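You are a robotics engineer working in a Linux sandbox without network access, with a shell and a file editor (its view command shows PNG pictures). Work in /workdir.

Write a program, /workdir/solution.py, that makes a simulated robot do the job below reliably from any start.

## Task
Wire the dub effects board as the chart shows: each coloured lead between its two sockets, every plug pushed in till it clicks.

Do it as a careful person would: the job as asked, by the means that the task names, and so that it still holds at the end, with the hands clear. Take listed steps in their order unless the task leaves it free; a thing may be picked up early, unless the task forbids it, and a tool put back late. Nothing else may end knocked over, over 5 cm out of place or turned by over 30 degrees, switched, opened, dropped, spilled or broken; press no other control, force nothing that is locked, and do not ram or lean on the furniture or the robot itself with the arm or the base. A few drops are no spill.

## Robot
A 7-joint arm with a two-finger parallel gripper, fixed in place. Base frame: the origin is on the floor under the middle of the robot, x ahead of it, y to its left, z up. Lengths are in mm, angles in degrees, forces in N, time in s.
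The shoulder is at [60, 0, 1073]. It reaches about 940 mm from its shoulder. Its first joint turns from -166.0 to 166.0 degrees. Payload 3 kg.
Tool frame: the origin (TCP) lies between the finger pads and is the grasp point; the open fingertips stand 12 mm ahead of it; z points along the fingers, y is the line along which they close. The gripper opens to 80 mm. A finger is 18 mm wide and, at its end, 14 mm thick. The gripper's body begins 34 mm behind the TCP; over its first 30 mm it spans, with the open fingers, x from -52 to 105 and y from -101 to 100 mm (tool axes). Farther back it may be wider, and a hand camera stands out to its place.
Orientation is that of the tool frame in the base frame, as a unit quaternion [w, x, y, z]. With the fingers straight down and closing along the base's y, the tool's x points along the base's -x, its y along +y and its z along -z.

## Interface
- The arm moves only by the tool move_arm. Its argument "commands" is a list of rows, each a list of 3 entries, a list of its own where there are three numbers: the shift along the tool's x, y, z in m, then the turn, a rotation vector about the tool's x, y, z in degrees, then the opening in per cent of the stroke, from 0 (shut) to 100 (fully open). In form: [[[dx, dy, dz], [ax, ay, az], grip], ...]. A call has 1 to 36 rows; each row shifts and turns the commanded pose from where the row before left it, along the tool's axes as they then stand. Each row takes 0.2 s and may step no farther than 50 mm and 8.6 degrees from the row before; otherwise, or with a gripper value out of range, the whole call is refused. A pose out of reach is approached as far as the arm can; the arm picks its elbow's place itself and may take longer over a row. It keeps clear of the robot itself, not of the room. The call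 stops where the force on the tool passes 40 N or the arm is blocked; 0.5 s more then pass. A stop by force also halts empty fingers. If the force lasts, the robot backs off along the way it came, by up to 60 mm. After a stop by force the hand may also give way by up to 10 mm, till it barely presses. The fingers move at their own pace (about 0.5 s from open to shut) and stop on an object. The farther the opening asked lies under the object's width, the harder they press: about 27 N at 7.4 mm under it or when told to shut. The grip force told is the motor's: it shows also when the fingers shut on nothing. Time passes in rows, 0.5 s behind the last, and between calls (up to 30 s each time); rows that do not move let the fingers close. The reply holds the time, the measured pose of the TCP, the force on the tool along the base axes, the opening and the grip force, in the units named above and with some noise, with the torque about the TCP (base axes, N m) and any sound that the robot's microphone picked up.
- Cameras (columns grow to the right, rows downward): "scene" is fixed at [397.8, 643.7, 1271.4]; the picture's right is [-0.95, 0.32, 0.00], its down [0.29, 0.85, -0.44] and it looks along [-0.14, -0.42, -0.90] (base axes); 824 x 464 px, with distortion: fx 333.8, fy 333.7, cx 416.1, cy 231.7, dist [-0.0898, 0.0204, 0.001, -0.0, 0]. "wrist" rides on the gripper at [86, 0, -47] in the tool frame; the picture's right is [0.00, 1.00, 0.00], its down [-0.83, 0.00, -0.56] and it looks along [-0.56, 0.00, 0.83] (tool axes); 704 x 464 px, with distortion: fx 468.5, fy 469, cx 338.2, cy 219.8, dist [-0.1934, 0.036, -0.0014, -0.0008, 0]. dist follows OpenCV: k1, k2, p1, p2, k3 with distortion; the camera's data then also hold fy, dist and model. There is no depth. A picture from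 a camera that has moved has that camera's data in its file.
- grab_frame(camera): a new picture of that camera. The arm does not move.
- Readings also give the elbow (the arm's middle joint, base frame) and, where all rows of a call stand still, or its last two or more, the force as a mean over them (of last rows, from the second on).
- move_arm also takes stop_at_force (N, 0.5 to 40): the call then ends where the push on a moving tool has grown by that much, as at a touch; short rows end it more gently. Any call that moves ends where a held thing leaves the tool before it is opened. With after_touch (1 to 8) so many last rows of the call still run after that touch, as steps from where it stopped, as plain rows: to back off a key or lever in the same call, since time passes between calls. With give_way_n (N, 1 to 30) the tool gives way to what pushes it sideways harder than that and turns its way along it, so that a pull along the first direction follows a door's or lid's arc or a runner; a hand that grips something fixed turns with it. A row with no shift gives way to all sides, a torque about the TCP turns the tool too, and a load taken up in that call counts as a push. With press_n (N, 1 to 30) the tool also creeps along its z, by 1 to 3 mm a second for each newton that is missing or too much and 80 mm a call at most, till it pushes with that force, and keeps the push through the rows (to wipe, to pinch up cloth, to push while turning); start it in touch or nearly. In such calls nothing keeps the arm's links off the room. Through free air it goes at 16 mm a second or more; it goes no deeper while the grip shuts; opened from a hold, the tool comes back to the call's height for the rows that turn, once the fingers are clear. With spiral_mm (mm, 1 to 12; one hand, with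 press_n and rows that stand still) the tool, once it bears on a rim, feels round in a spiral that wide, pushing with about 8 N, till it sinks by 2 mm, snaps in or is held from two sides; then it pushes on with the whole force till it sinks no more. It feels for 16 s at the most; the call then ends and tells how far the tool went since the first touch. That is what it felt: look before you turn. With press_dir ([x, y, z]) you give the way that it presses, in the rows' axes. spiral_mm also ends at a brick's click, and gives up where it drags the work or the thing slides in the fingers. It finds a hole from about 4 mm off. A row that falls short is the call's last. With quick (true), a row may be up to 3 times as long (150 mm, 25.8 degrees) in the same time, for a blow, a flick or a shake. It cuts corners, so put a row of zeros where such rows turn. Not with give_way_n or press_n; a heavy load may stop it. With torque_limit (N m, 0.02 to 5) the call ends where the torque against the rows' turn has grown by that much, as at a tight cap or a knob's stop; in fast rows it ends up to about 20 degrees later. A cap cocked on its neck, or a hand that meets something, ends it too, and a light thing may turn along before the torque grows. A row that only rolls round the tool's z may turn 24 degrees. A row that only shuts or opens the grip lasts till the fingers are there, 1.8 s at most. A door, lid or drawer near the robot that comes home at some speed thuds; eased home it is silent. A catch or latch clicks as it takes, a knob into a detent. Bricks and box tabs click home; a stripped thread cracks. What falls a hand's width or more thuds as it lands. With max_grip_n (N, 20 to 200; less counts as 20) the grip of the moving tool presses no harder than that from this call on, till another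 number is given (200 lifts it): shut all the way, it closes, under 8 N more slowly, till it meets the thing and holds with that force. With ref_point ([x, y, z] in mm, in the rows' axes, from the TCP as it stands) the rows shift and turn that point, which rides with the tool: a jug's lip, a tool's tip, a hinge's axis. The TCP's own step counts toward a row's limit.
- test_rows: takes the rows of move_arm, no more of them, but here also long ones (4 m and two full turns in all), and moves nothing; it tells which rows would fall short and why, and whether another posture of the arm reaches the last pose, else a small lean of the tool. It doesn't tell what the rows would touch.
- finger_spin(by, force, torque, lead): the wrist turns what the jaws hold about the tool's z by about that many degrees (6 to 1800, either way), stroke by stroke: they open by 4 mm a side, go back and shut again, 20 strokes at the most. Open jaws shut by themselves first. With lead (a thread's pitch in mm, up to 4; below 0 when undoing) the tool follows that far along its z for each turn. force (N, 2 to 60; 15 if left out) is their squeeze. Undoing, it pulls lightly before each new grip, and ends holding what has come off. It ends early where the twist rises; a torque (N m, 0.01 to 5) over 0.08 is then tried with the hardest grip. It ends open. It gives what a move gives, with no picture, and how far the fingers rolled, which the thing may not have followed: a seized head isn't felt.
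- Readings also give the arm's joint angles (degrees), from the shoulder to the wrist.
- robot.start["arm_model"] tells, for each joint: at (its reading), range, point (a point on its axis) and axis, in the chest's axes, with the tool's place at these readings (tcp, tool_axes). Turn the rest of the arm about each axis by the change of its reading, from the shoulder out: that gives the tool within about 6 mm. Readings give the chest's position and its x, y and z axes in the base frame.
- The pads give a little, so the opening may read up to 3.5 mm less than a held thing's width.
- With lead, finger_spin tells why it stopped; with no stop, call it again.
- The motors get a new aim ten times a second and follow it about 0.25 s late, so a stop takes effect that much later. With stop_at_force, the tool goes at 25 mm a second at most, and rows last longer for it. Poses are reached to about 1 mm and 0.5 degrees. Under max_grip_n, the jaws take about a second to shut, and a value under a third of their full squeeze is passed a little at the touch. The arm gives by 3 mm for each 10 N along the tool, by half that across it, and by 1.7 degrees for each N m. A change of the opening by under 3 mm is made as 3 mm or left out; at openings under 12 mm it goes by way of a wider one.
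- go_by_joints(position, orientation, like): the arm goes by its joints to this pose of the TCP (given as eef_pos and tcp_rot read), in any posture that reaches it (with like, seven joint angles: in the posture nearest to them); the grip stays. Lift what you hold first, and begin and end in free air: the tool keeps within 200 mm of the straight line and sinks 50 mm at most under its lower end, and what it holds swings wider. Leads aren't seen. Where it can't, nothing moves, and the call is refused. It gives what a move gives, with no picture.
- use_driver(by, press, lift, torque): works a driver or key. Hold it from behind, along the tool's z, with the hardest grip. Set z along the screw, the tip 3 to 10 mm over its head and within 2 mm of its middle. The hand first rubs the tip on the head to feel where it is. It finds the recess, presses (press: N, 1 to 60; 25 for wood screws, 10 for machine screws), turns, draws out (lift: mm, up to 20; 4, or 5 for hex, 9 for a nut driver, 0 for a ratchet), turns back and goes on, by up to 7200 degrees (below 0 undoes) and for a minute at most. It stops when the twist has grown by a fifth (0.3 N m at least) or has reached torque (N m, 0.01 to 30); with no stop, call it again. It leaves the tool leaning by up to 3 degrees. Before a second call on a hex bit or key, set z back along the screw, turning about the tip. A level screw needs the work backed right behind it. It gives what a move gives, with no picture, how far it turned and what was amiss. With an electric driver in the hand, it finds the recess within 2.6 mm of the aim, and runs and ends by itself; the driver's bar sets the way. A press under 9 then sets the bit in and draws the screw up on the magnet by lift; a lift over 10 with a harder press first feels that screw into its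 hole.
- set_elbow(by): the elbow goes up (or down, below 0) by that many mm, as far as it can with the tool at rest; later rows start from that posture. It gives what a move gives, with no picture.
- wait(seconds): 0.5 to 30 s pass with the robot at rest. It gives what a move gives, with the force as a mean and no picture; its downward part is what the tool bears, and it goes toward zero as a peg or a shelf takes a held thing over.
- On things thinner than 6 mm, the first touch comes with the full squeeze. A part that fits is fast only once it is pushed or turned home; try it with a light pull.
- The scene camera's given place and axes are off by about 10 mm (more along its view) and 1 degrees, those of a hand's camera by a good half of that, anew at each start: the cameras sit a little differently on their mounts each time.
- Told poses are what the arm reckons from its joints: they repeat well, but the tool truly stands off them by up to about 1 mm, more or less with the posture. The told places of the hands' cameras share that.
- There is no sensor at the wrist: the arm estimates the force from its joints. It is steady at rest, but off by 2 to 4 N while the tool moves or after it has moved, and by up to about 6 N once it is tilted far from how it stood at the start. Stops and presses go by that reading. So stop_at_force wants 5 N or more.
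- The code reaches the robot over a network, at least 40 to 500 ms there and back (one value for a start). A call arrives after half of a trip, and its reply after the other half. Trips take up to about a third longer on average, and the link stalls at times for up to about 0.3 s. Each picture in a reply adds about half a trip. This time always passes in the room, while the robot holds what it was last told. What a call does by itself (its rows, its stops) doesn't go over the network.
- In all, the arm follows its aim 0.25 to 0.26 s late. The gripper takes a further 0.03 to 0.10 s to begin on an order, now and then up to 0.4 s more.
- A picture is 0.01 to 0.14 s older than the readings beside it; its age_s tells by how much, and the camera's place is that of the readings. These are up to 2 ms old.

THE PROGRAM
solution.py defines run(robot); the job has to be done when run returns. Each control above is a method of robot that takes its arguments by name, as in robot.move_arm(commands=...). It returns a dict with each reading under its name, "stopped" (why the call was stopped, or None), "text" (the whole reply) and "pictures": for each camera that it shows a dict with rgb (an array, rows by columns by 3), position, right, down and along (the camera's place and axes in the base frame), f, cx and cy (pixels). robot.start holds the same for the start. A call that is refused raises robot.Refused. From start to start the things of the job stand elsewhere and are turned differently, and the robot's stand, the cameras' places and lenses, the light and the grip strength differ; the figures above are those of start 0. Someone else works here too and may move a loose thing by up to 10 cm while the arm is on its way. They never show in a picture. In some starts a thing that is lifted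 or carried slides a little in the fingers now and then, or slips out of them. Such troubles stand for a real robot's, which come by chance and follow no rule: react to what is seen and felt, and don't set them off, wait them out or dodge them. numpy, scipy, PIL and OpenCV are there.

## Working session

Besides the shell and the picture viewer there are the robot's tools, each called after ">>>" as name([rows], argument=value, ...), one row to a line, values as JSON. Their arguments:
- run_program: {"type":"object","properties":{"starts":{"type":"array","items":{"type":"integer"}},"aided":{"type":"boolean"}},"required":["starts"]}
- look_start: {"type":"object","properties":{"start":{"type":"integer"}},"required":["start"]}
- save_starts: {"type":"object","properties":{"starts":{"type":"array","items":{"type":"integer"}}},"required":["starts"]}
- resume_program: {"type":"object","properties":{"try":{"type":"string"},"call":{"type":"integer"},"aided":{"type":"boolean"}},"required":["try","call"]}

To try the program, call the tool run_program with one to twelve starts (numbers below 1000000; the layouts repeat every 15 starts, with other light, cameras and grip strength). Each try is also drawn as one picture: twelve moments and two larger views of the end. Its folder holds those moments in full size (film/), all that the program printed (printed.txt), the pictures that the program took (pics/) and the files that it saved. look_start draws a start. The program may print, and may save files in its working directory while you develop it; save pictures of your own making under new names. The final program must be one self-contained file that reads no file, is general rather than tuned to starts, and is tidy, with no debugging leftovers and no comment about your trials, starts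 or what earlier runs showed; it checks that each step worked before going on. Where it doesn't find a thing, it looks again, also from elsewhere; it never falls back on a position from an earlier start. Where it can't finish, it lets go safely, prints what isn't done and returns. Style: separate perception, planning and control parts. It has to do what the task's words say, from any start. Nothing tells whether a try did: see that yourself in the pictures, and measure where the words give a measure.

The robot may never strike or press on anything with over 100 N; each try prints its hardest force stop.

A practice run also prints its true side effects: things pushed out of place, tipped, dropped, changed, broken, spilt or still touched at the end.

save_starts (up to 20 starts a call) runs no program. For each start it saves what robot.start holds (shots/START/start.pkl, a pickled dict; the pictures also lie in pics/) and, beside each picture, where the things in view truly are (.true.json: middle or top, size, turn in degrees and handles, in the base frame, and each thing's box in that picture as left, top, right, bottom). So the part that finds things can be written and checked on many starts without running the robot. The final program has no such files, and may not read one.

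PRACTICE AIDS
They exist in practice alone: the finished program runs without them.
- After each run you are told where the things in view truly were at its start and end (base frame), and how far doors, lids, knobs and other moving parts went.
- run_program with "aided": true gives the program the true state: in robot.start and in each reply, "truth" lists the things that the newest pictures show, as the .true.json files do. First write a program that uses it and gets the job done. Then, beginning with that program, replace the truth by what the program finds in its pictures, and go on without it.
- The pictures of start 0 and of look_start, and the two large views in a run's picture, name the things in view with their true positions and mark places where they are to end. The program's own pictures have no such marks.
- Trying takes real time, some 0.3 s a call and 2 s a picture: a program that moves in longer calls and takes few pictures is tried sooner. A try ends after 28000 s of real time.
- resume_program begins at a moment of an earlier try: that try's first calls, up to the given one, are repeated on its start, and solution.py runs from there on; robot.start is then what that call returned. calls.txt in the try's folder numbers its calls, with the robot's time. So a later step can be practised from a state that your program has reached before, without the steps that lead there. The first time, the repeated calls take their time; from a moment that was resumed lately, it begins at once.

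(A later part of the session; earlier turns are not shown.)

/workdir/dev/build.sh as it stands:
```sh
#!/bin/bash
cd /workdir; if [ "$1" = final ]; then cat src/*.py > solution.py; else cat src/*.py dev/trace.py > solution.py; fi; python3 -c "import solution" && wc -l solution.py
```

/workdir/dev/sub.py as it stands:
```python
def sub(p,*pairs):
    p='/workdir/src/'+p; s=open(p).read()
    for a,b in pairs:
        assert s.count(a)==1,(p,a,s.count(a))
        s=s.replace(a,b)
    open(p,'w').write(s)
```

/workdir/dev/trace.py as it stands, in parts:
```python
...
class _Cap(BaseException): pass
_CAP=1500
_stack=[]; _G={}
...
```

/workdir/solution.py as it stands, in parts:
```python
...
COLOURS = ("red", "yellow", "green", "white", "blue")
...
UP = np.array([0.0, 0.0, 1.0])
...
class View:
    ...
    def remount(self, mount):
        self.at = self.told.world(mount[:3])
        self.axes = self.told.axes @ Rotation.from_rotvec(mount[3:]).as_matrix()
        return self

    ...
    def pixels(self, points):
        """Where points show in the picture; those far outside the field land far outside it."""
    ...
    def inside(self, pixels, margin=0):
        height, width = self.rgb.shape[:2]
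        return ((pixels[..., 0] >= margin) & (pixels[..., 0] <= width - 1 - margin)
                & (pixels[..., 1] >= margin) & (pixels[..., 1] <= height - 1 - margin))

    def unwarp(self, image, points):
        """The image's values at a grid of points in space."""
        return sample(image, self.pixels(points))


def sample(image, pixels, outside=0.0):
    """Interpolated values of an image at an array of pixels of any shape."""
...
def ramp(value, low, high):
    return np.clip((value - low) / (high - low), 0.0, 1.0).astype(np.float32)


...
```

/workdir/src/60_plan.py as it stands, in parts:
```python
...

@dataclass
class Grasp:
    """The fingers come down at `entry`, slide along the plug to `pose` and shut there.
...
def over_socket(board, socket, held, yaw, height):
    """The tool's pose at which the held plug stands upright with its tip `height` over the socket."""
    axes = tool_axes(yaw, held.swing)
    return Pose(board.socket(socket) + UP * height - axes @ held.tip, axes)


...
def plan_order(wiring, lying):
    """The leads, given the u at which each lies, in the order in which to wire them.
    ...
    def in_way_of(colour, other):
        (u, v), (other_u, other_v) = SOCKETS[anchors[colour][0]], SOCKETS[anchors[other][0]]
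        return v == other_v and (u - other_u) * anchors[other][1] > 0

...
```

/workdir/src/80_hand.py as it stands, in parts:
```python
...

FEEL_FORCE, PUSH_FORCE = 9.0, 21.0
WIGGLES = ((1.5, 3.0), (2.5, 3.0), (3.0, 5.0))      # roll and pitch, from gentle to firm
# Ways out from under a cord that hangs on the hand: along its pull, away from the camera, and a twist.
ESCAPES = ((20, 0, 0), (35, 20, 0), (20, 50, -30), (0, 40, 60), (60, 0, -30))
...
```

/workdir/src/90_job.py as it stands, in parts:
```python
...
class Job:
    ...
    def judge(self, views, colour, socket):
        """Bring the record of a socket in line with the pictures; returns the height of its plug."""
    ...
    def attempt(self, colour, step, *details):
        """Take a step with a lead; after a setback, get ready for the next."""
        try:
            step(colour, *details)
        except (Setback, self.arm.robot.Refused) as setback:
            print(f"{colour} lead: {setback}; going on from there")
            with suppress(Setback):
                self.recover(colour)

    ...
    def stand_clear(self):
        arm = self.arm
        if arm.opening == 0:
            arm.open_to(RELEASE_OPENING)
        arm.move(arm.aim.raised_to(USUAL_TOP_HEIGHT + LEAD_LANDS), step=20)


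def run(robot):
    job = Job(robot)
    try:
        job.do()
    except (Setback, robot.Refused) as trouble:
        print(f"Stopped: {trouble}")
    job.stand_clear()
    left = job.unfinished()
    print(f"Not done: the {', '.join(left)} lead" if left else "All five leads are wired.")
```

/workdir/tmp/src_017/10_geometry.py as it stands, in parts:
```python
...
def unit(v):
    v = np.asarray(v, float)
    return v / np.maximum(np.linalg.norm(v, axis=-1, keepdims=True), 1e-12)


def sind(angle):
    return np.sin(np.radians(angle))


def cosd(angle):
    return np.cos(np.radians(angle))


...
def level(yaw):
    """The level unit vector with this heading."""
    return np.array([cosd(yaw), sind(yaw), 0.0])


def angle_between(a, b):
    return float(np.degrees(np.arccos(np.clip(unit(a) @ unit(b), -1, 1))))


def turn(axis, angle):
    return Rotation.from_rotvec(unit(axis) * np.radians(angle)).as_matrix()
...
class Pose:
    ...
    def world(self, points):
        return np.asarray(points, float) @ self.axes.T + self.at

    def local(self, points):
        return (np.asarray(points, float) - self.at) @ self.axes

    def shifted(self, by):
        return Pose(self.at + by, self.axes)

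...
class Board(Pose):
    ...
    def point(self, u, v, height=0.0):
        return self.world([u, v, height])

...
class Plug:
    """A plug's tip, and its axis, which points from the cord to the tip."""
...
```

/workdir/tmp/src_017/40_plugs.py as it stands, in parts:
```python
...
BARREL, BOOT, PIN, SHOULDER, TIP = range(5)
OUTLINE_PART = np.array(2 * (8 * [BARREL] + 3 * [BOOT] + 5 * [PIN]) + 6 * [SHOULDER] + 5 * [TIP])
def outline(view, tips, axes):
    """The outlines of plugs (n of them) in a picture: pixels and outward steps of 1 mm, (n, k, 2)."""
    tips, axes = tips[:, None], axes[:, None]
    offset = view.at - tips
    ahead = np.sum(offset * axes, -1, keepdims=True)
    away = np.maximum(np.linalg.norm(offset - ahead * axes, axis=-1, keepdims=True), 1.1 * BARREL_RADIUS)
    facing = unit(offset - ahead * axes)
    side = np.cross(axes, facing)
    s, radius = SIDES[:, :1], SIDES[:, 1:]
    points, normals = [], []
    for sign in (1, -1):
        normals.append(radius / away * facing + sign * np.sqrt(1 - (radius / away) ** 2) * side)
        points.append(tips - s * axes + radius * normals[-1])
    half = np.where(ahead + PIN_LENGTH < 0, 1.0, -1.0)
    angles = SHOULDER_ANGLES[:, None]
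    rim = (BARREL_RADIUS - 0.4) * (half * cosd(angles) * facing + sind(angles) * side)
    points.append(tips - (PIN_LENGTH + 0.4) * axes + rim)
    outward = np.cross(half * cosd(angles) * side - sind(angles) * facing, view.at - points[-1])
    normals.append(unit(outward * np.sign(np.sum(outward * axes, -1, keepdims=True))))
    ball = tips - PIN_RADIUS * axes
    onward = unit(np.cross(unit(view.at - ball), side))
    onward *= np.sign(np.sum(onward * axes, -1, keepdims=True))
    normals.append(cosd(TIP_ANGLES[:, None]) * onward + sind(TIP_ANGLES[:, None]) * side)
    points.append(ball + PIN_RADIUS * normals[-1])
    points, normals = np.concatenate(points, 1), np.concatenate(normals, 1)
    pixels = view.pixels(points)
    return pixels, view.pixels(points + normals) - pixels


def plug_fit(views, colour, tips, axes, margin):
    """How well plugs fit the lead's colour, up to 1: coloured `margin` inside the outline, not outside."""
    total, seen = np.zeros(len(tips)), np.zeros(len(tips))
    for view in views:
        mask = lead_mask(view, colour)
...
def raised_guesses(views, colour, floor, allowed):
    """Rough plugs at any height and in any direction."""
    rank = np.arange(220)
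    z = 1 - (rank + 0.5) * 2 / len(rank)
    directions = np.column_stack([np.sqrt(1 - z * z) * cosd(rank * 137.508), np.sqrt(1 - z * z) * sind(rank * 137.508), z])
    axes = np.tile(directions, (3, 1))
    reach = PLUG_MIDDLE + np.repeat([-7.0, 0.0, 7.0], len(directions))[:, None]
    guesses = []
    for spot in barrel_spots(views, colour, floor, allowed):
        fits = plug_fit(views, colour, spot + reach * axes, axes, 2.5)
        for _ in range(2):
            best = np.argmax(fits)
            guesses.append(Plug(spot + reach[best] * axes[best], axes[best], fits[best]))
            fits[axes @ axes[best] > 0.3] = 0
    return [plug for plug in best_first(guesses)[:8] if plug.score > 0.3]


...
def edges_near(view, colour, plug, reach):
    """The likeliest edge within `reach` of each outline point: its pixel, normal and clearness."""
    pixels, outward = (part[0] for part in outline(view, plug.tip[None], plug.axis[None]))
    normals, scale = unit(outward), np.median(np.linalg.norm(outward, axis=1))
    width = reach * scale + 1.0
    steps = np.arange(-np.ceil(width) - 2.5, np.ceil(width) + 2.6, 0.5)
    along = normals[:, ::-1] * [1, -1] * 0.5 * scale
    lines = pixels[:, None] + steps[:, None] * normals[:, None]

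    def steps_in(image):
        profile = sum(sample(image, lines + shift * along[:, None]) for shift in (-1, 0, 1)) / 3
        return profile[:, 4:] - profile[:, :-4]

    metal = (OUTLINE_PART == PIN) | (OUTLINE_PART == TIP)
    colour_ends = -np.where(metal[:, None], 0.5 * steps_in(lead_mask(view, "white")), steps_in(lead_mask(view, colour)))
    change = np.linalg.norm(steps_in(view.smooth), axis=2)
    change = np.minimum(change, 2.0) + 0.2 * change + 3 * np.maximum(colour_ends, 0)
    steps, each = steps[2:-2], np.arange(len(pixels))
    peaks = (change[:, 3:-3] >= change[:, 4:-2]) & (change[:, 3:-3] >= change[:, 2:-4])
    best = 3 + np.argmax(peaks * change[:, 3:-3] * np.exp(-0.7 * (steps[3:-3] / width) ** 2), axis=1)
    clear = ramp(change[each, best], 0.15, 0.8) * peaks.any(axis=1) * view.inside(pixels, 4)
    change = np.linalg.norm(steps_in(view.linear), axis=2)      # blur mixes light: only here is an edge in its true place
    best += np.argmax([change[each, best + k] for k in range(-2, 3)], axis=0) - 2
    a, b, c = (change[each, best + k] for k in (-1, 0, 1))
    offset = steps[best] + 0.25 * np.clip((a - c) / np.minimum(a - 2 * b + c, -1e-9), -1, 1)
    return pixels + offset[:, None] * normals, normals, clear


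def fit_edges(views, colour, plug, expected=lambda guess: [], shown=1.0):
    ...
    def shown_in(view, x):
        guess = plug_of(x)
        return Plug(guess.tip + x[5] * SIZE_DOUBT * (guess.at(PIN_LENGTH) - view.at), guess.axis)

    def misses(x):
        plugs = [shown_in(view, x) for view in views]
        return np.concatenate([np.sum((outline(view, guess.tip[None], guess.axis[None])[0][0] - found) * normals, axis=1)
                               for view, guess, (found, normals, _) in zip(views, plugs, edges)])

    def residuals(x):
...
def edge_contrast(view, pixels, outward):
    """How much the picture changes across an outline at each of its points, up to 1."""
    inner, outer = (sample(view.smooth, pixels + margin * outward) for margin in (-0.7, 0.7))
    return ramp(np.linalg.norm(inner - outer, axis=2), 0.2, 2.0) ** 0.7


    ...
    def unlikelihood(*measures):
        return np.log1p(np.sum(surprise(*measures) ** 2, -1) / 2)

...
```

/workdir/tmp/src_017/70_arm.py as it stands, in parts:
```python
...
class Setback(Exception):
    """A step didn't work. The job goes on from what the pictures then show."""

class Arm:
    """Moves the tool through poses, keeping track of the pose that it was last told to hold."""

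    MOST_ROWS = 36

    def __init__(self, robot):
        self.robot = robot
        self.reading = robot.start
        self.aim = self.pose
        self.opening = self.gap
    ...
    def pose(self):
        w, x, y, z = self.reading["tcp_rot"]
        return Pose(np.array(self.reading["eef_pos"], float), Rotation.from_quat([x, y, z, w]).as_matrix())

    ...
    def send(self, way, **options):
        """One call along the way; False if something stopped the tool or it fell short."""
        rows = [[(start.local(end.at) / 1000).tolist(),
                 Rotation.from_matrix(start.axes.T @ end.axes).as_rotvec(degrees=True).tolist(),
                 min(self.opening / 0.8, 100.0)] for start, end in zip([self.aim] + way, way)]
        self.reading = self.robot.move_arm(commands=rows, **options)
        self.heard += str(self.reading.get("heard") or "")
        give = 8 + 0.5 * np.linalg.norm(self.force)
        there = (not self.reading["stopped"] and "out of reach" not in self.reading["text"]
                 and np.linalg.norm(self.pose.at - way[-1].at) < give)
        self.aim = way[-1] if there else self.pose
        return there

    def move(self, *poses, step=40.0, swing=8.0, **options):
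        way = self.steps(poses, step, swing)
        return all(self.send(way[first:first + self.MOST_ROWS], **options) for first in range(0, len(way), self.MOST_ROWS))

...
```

```bash
cd /workdir && cat runs/020_start15/notes.txt | cut -c1-220
```

```text
[4] look_round yellow (-290,24,0) [] T:(-151,-186,-74)t36 (-111,79,9)t1
[9] look_round yellow (-282,80,0) [] T:(-151,-186,-74)t36 (-111,79,9)t1
[13] look_round yellow (-112,80,0) [] T:(-151,-186,-74)t36 (-111,79,9)t1
[17] look_round yellow (58,80,0) [] T:(-151,-186,-74)t36 (-111,79,9)t1
[21] look_round yellow (-112,-70,0) [] T:(-151,-186,-74)t36 (-111,79,9)t1
[25] grip_standing t1052 at(-114,81,33) F(-4,1,10) gap13.7 q(67,40,-7,102,7,38,-78)
[25] grip_in t1052 at(-114,81,33) F(-4,1,10) gap13.7 q(67,40,-7,102,7,38,-78)
[31]    ! move_arm  pop t1059 at(-114,80,52) F(0,1,3) gap13.7 q(67,38,-7,103,7,39,-78)
[32] pull_out t1062 at(-114,79,102) F(0,0,0) gap13.7 q(69,33,-9,104,7,44,-78)
[36] lay_out t1085 at(-112,82,139) F(0,-2,1) gap13.7 q(66,29,-6,103,4,48,-77)
[40] held_plug sw-0 reach56.7 grip(2.1,5.7) tip[ 1.9 -0.4 62.4] sc1.09 n2 T:sw1 reach57.6 grip(3.6,5.6) tip[ 4.8 -0.7 63.2]
[45] feed_pin CH 1 yaw0 t1100 at(-114,80,53) F(0,0,4) gap13.7 q(66,38,-6,102,5,40,-77)
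[52]    ! move_arm  snap t1108 at(-115,80,34) F(0,1,14) gap13.7 q(67,40,-7,102,6,38,-78)
[55] push_home CH 1 True t1111 at(-115,80,33) F(2,4,7) gap13.7 q(67,40,-7,102,6,38,-78)
[59] height_in_socket CH 1 1.5
[63] look_round yellow (-290,24,345) ['(-305,-44,-31)h-126d-4s1.00'] T:(-304,-45,-32)t90 (-110,79,9)t0
[65] plug_again (-306,-45,-31)h-127d-4s1.00 T:(-304,-45,-32)t90 (-110,79,9)t0
[67] plug_again (-306,-45,-32)h-127d-3s0.97 T:(-304,-45,-32)t90 (-110,79,9)t0
[72] pick open28 slide0 cost0.0 yaw-127 dz1.2 t1150 at(-298,-35,13) F(1,-1,1) gap13.4 q(95,40,-15,108,17,35,61)
[75] held_plug sw96 reach51.5 grip(0.1,6.7) tip[51.4  0.7  1.6] sc1.06 n2 T:sw90 reach50.5 grip(-0.0,6.4) tip[50.5 -0.6  6.4]
[77] held_plug sw97 reach51.6 grip(0.2,7.2) tip[51.4  0.7  1. ] sc1.08 n3 T:sw90 reach50.2 grip(-0.0,6.1) tip[50.2 -0.3  6.1]
[82] swing_upright t1176 at(-205,-35,61) F(0,-1,1) gap13.7 q(72,31,4,111,-25,51,-41)
[85] held_plug sw5 reach54.2 grip(-7.6,6.4) tip[-2.7  0.4 60.4] sc1.38 n2 T:sw5 reach56.0 grip(-7.0,6.3) tip[-1.9 -0.2 62.1]
[89] held_plug sw6 reach53.9 grip(-7.7,6.5) tip[-2.4  0.3 60.1] sc1.45 n2 T:sw5 reach55.4 grip(-7.1,6.4) tip[-1.9  0.  61.5]
[94] feed_pin FILTER OUT yaw0 t1196 at(-18,0,50) F(0,-3,4) gap13.7 q(46,26,6,126,6,28,-88)
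[100]    ! move_arm  snap t1203 at(-17,0,30) F(-3,-1,14) gap13.7 q(46,28,7,126,7,26,-89)
[103] push_home FILTER OUT True t1206 at(-17,0,30) F(3,3,3) gap13.7 q(46,28,7,126,6,25,-89)
[107] height_in_socket FILTER OUT 1.0
[107] wire yellow ======== t1218 at(-16,-3,211) F(0,0,-1) gap23.7 q(43,7,9,125,6,48,-87)
[113] height_in_socket SIREN OUT 2.5
[113] inspect 10 {} [] (67,0,10) (-54,80,9) (113,79,9) (159,-1,9) (-117,0,9) (-64,0,9) (57,80,9) (120,0,9) (-25,0,9) (-111,80,9)
[114] END t1230 at(-55,-58,255) F(1,0,1) gap79.8 q(26,-7,35,134,-7,48,69) cpu12
```

View /workdir/runs/020_start15/film.png

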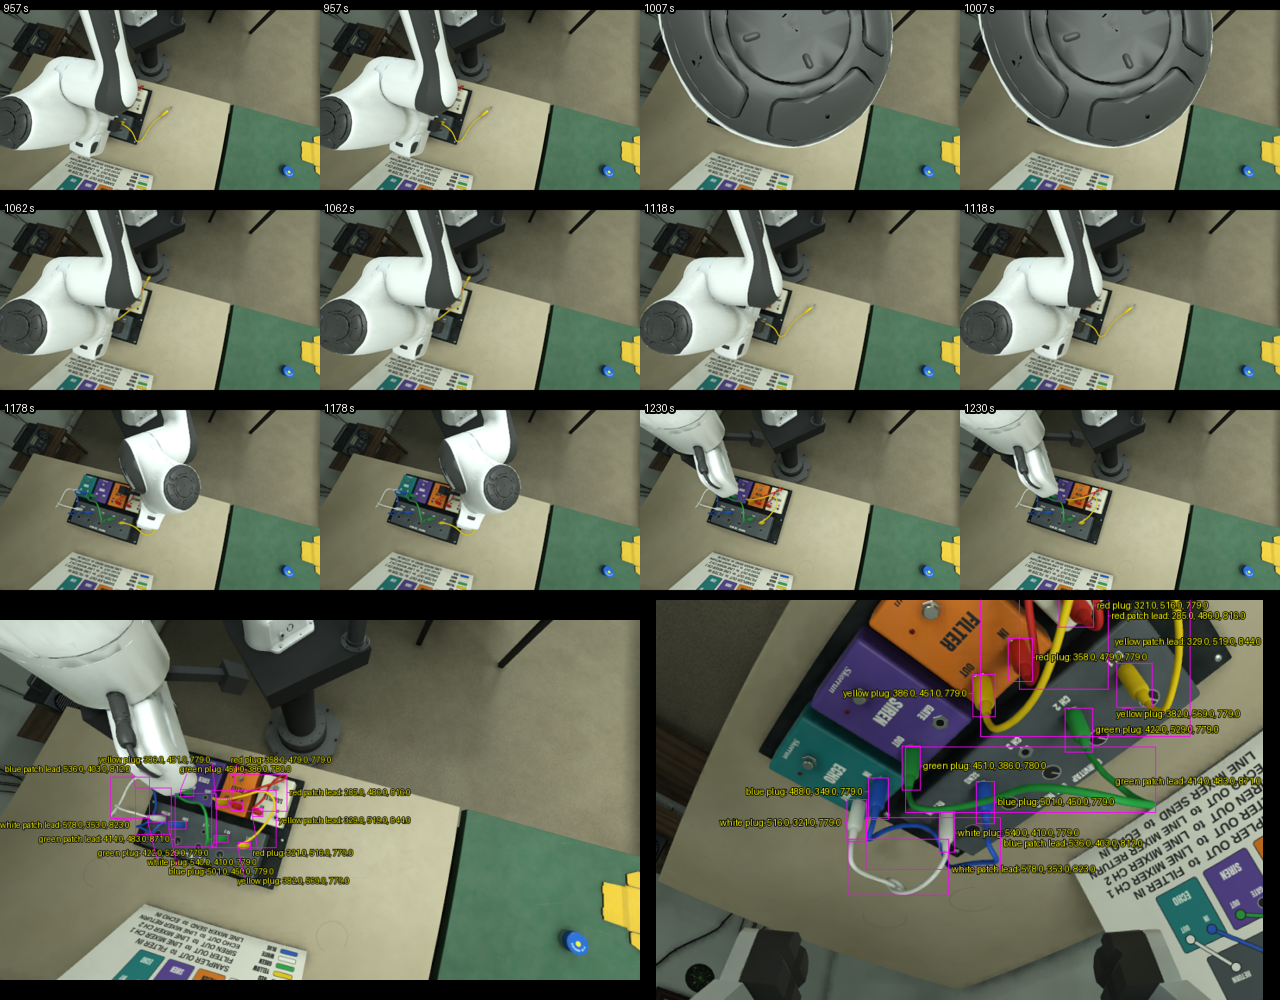

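```bash
cd /workdir && cp -r src tmp/src_020 && awk 'length>120{print FILENAME":"FNR": "length": "$0}' src/*.py; dev/build.sh final; python3 - <<'P'
import ast,re
s=open('/workdir/solution.py').read()
t=ast.parse(s)
names=set()
for n in ast.walk(t):
    if isinstance(n,(ast.FunctionDef,ast.ClassDef)): names.add(n.name)
for n in t.body:
    if isinstance(n,ast.Assign):
        for x in ast.walk(n.targets[0]):
            if isinstance(x,ast.Name): names.add(x.id)
    if isinstance(n,(ast.Import,ast.ImportFrom)):
        for a in n.names: names.add(a.asname or a.name)
for n in sorted(names):
    if len(re.findall(r'\b'+n+r'\b',s))<2: print('unused',n)
P
python3 -m pyflakes solution.py 2>&1 | head; python3 -m pycodestyle --max-line-length=120 solution.py 2>&1 | head -3; cat dev/sub.py
```

```text
src/30_board.py:103: 122:             return [view.remount(x[:6]).pixels(Board(x[6:9], x[9]).world(marks)) - pixels for view, marks, pixels in seen]
src/30_board.py:121: 134:     colours = np.concatenate([view.unwarp(cv2.blur(view.rgb, (5, 5)), points)[view.inside(view.pixels(points), 4)] for view in views])
src/40_plugs.py:79: 124:             inner *= ramp(sample(light, pixels - outward) / (sample(light, middle).mean(1, keepdims=True) + 1e-3), 0.4, 0.7)
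src/40_plugs.py:154: 123:     directions = np.column_stack([np.sqrt(1 - z * z) * cosd(rank * 137.508), np.sqrt(1 - z * z) * sind(rank * 137.508), z])
src/40_plugs.py:181: 130:         if plug.score > 0.55 and allowed(plug.middle) and all(np.linalg.norm(plug.middle - other.middle) > 12 for other in plugs):
src/40_plugs.py:210: 122:     change = np.linalg.norm(steps_in(view.linear), axis=2)      # blur mixes light: only here is an edge in its true place
src/40_plugs.py:235: 121:         return np.concatenate([np.sum((outline(view, guess.tip[None], guess.axis[None])[0][0] - found) * normals, axis=1)
src/40_plugs.py:299: 123:         return Plug(plug.tip, plug.axis, 0.6 * (agreeing + fit) - 0.03 * unlikelihood(plug.swing, plug.reach, plug.offset))
src/50_sockets.py:18: 125:     feet = np.array([edge_contrast(view, *outline(view, tips, axes))[:, OUTLINE_PART == SHOULDER].mean(1) for view in views])
src/60_plan.py:229: 121:         order.append(min(left, key=lambda colour: (any(in_way_of(colour, other) for other in left), abs(lying[colour]))))
src/70_arm.py:49: 124:             way += [Pose(start.at + part * (goal.at - start.at), start.axes @ Rotation.from_rotvec(part * spin).as_matrix())
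src/70_arm.py:68: 123:         return all(self.send(way[first:first + self.MOST_ROWS], **options) for first in range(0, len(way), self.MOST_ROWS))
src/80_hand.py:68: 127:         arm.move(*[grasp.entry.shifted(UP * height) for height in (20, 16, 13, 10, 7, 4.5, 2.8, 1.6, 0.7, 0)], stop_at_force=7)
src/80_hand.py:114: 123:             return over_socket(self.board, socket, held, yaw, height).shifted(ahead * level(yaw) + aside * level(yaw + 90))
src/90_job.py:302: 122:         views = [self.hand.view(self.board.point(u, 40), turned, 10, 350) for u, turned in ((-60, 50), (0, 0), (60, -50))]
src/90_job.py:303: 127:         heights = {(colour, socket): self.judge(views, colour, socket) for colour in COLOURS for socket in self.wiring[colour]}
src/90_job.py:304: 121:         return [pair for pair, height in heights.items() if pair[1] in self.home and height is not None and height > 3.7]
src/90_job.py:337: 121:         order = plan_order(self.wiring, {colour: self.board.local(place)[0] for colour, place in self.last_seen.items()})
1748 solution.py
unused angle_between
unused run
python3.13: No module named pyflakes
python3.13: No module named pycodestyle
def sub(p,*pairs):
    p='/workdir/src/'+p; s=open(p).read()
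    for a,b in pairs:
        assert s.count(a)==1,(p,a,s.count(a))
        s=s.replace(a,b)
    open(p,'w').write(s)
```

```bash
cd /workdir/dev && python3 - <<'P'
from sub import sub
sub('10_geometry.py',('''def angle_between(a, b):
    return float(np.degrees(np.arccos(np.clip(unit(a) @ unit(b), -1, 1))))


''',''))
sub('30_board.py',
('''            return [view.remount(x[:6]).pixels(Board(x[6:9], x[9]).world(marks)) - pixels for view, marks, pixels in seen]
''','''            guess = Board(x[6:9], x[9])
            return [view.remount(x[:6]).pixels(guess.world(marks)) - pixels for view, marks, pixels in seen]
'''),
('''    colours = np.concatenate([view.unwarp(cv2.blur(view.rgb, (5, 5)), points)[view.inside(view.pixels(points), 4)] for view in views])
''','''    colours = np.concatenate([view.unwarp(cv2.blur(view.rgb, (5, 5)), points)[view.inside(view.pixels(points), 4)]
                              for view in views])
'''))
sub('40_plugs.py',
('''            inner *= ramp(sample(light, pixels - outward) / (sample(light, middle).mean(1, keepdims=True) + 1e-3), 0.4, 0.7)
''','''            barrel_light = sample(light, middle).mean(1, keepdims=True) + 1e-3
            inner *= ramp(sample(light, pixels - outward) / barrel_light, 0.4, 0.7)
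'''),
('''    rank = np.arange(220)
    z = 1 - (rank + 0.5) * 2 / len(rank)
    directions = np.column_stack([np.sqrt(1 - z * z) * cosd(rank * 137.508), np.sqrt(1 - z * z) * sind(rank * 137.508), z])
''','''    directions = spread_directions(220)
'''),
('''        if plug.score > 0.55 and allowed(plug.middle) and all(np.linalg.norm(plug.middle - other.middle) > 12 for other in plugs):
''','''        new = all(np.linalg.norm(plug.middle - other.middle) > 12 for other in plugs)
        if new and plug.score > 0.55 and allowed(plug.middle):
'''),
('''    change = np.linalg.norm(steps_in(view.linear), axis=2)      # blur mixes light: only here is an edge in its true place
''','''    # Blur mixes light, so an edge is in its true place only in the linear picture.
    change = np.linalg.norm(steps_in(view.linear), axis=2)
'''),
('''        plugs = [shown_in(view, x) for view in views]
        return np.concatenate([np.sum((outline(view, guess.tip[None], guess.axis[None])[0][0] - found) * normals, axis=1)
                               for view, guess, (found, normals, _) in zip(views, plugs, edges)])
''','''        return np.concatenate([np.sum((outline_of(view, shown_in(view, x))[0] - found) * normals, axis=1)
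                               for view, (found, normals, _) in zip(views, edges)])
'''),
('''    pixels, outward = (part[0] for part in outline(view, plug.tip[None], plug.axis[None]))
''','''    pixels, outward = outline_of(view, plug)
'''),
('''    return pixels, view.pixels(points + normals) - pixels

''','''    return pixels, view.pixels(points + normals) - pixels


def outline_of(view, plug):
    return [part[0] for part in outline(view, plug.tip[None], plug.axis[None])]

'''),
('''        return Plug(plug.tip, plug.axis, 0.6 * (agreeing + fit) - 0.03 * unlikelihood(plug.swing, plug.reach, plug.offset))
''','''        plug.score = 0.6 * (agreeing + fit) - 0.03 * unlikelihood(plug.swing, plug.reach, plug.offset)
        return plug
'''))
sub('10_geometry.py',
('''@dataclass
class Pose:''','''def spread_directions(count):
    """Unit vectors spread evenly over the sphere, along a spiral of golden angles."""
    z, yaw = 1 - (np.arange(count) + 0.5) * 2 / count, np.arange(count) * 137.508
    return np.column_stack([np.sqrt(1 - z * z) * cosd(yaw), np.sqrt(1 - z * z) * sind(yaw), z])


@dataclass
class Pose:'''))
sub('50_sockets.py',
('''    feet = np.array([edge_contrast(view, *outline(view, tips, axes))[:, OUTLINE_PART == SHOULDER].mean(1) for view in views])
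''','''    feet = np.array([edge_contrast(view, *outline(view, tips, axes))[:, OUTLINE_PART == SHOULDER].mean(1)
                     for view in views])
'''))
sub('60_plan.py',
('''        order.append(min(left, key=lambda colour: (any(in_way_of(colour, other) for other in left), abs(lying[colour]))))
''','''        free = [colour for colour in left if not any(in_way_of(colour, other) for other in left)]
        order.append(min(free or left, key=lambda colour: abs(lying[colour])))
'''))
sub('70_arm.py',
('''            way += [Pose(start.at + part * (goal.at - start.at), start.axes @ Rotation.from_rotvec(part * spin).as_matrix())
                    for part in np.arange(1, count + 1) / count]
''','''            for part in np.arange(1, count + 1) / count:
                axes = start.axes @ Rotation.from_rotvec(part * spin).as_matrix()
                way.append(Pose(start.at + part * (goal.at - start.at), axes))
'''),
('''        return all(self.send(way[first:first + self.MOST_ROWS], **options) for first in range(0, len(way), self.MOST_ROWS))
''','''        calls = [way[first:first + self.MOST_ROWS] for first in range(0, len(way), self.MOST_ROWS)]
        return all(self.send(call, **options) for call in calls)
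'''),
('''        self.reading = self.robot.move_arm(commands=rows, **options)
''','''        try:
            self.reading = self.robot.move_arm(commands=rows, **options)
        except self.robot.Refused as refusal:
            raise Setback(f"a move was refused ({refusal})") from refusal
'''),
('''class Arm:
''','''TROUBLES = (Setback, ValueError, cv2.error)     # the last two: a fit to a picture that gives it no hold


class Arm:
'''))
sub('80_hand.py',
('''        arm.move(*[grasp.entry.shifted(UP * height) for height in (20, 16, 13, 10, 7, 4.5, 2.8, 1.6, 0.7, 0)], stop_at_force=7)
''','''        arm.move(*[grasp.entry.shifted(UP * height) for height in EASING_DOWN], stop_at_force=7)
'''),
('''FEEL_FORCE, PUSH_FORCE = 9.0, 21.0
''','''FEEL_FORCE, PUSH_FORCE = 9.0, 21.0
EASING_DOWN = (20, 16, 13, 10, 7, 4.5, 2.8, 1.6, 0.7, 0)        # heights on the last stretch to a grasp
'''),
('''            return over_socket(self.board, socket, held, yaw, height).shifted(ahead * level(yaw) + aside * level(yaw + 90))
''','''            pose = over_socket(self.board, socket, held, yaw, height)
            return pose.shifted(ahead * level(yaw) + aside * level(yaw + 90))
'''))
sub('90_job.py',
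('''        views = [self.hand.view(self.board.point(u, 40), turned, 10, 350) for u, turned in ((-60, 50), (0, 0), (60, -50))]
        heights = {(colour, socket): self.judge(views, colour, socket) for colour in COLOURS for socket in self.wiring[colour]}
        return [pair for pair, height in heights.items() if pair[1] in self.home and height is not None and height > 3.7]
''','''        views = [self.hand.view(self.board.point(60 * side, 40), -50 * side, 10, 350) for side in (-1, 0, 1)]
        proud = []
        for colour in COLOURS:
            for socket in self.wiring[colour]:
                height = self.judge(views, colour, socket)
                if socket in self.home and height is not None and height > 3.7:
                    proud.append((colour, socket))
        return proud
'''),
('''        order = plan_order(self.wiring, {colour: self.board.local(place)[0] for colour, place in self.last_seen.items()})
''','''        lying = {colour: self.board.local(place)[0] for colour, place in self.last_seen.items()}
        order = plan_order(self.wiring, lying)
'''),
('''        except (Setback, self.arm.robot.Refused) as setback:
            print(f"{colour} lead: {setback}; going on from there")
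            with suppress(Setback):
''','''        except TROUBLES as trouble:
            print(f"{colour} lead: {trouble}; going on from there")
            with suppress(*TROUBLES):
'''),
('''    except (Setback, robot.Refused) as trouble:
        print(f"Stopped: {trouble}")
    job.stand_clear()
''','''    except TROUBLES as trouble:
        print(f"Stopped: {trouble}")
    with suppress(Setback):
        job.stand_clear()
'''))
P
cat > /workdir/dev/build.sh <<'E'
#!/bin/bash
cd /workdir
python3 - "$1" <<'P'
import glob,sys
parts=[open(p).read().strip('\n') for p in sorted(glob.glob('src/*.py'))]
if sys.argv[1]!='final': parts.append(open('dev/trace.py').read())
open('solution.py','w').write('\n\n\n'.join(parts)+'\n')
P
python3 -c "import solution" && wc -l solution.py
E
cd /workdir && sed -i 's/_CAP=1500/_CAP=2400/' dev/trace.py && dev/build.sh final && awk 'length>120{print FILENAME":"FNR": "length": "$0}' solution.py; grep -n "angle_between" dev/*.py | head
```

```text
1780 solution.py
```

```bash
cd /workdir && dev/build.sh
```

```text
1864 solution.py
```

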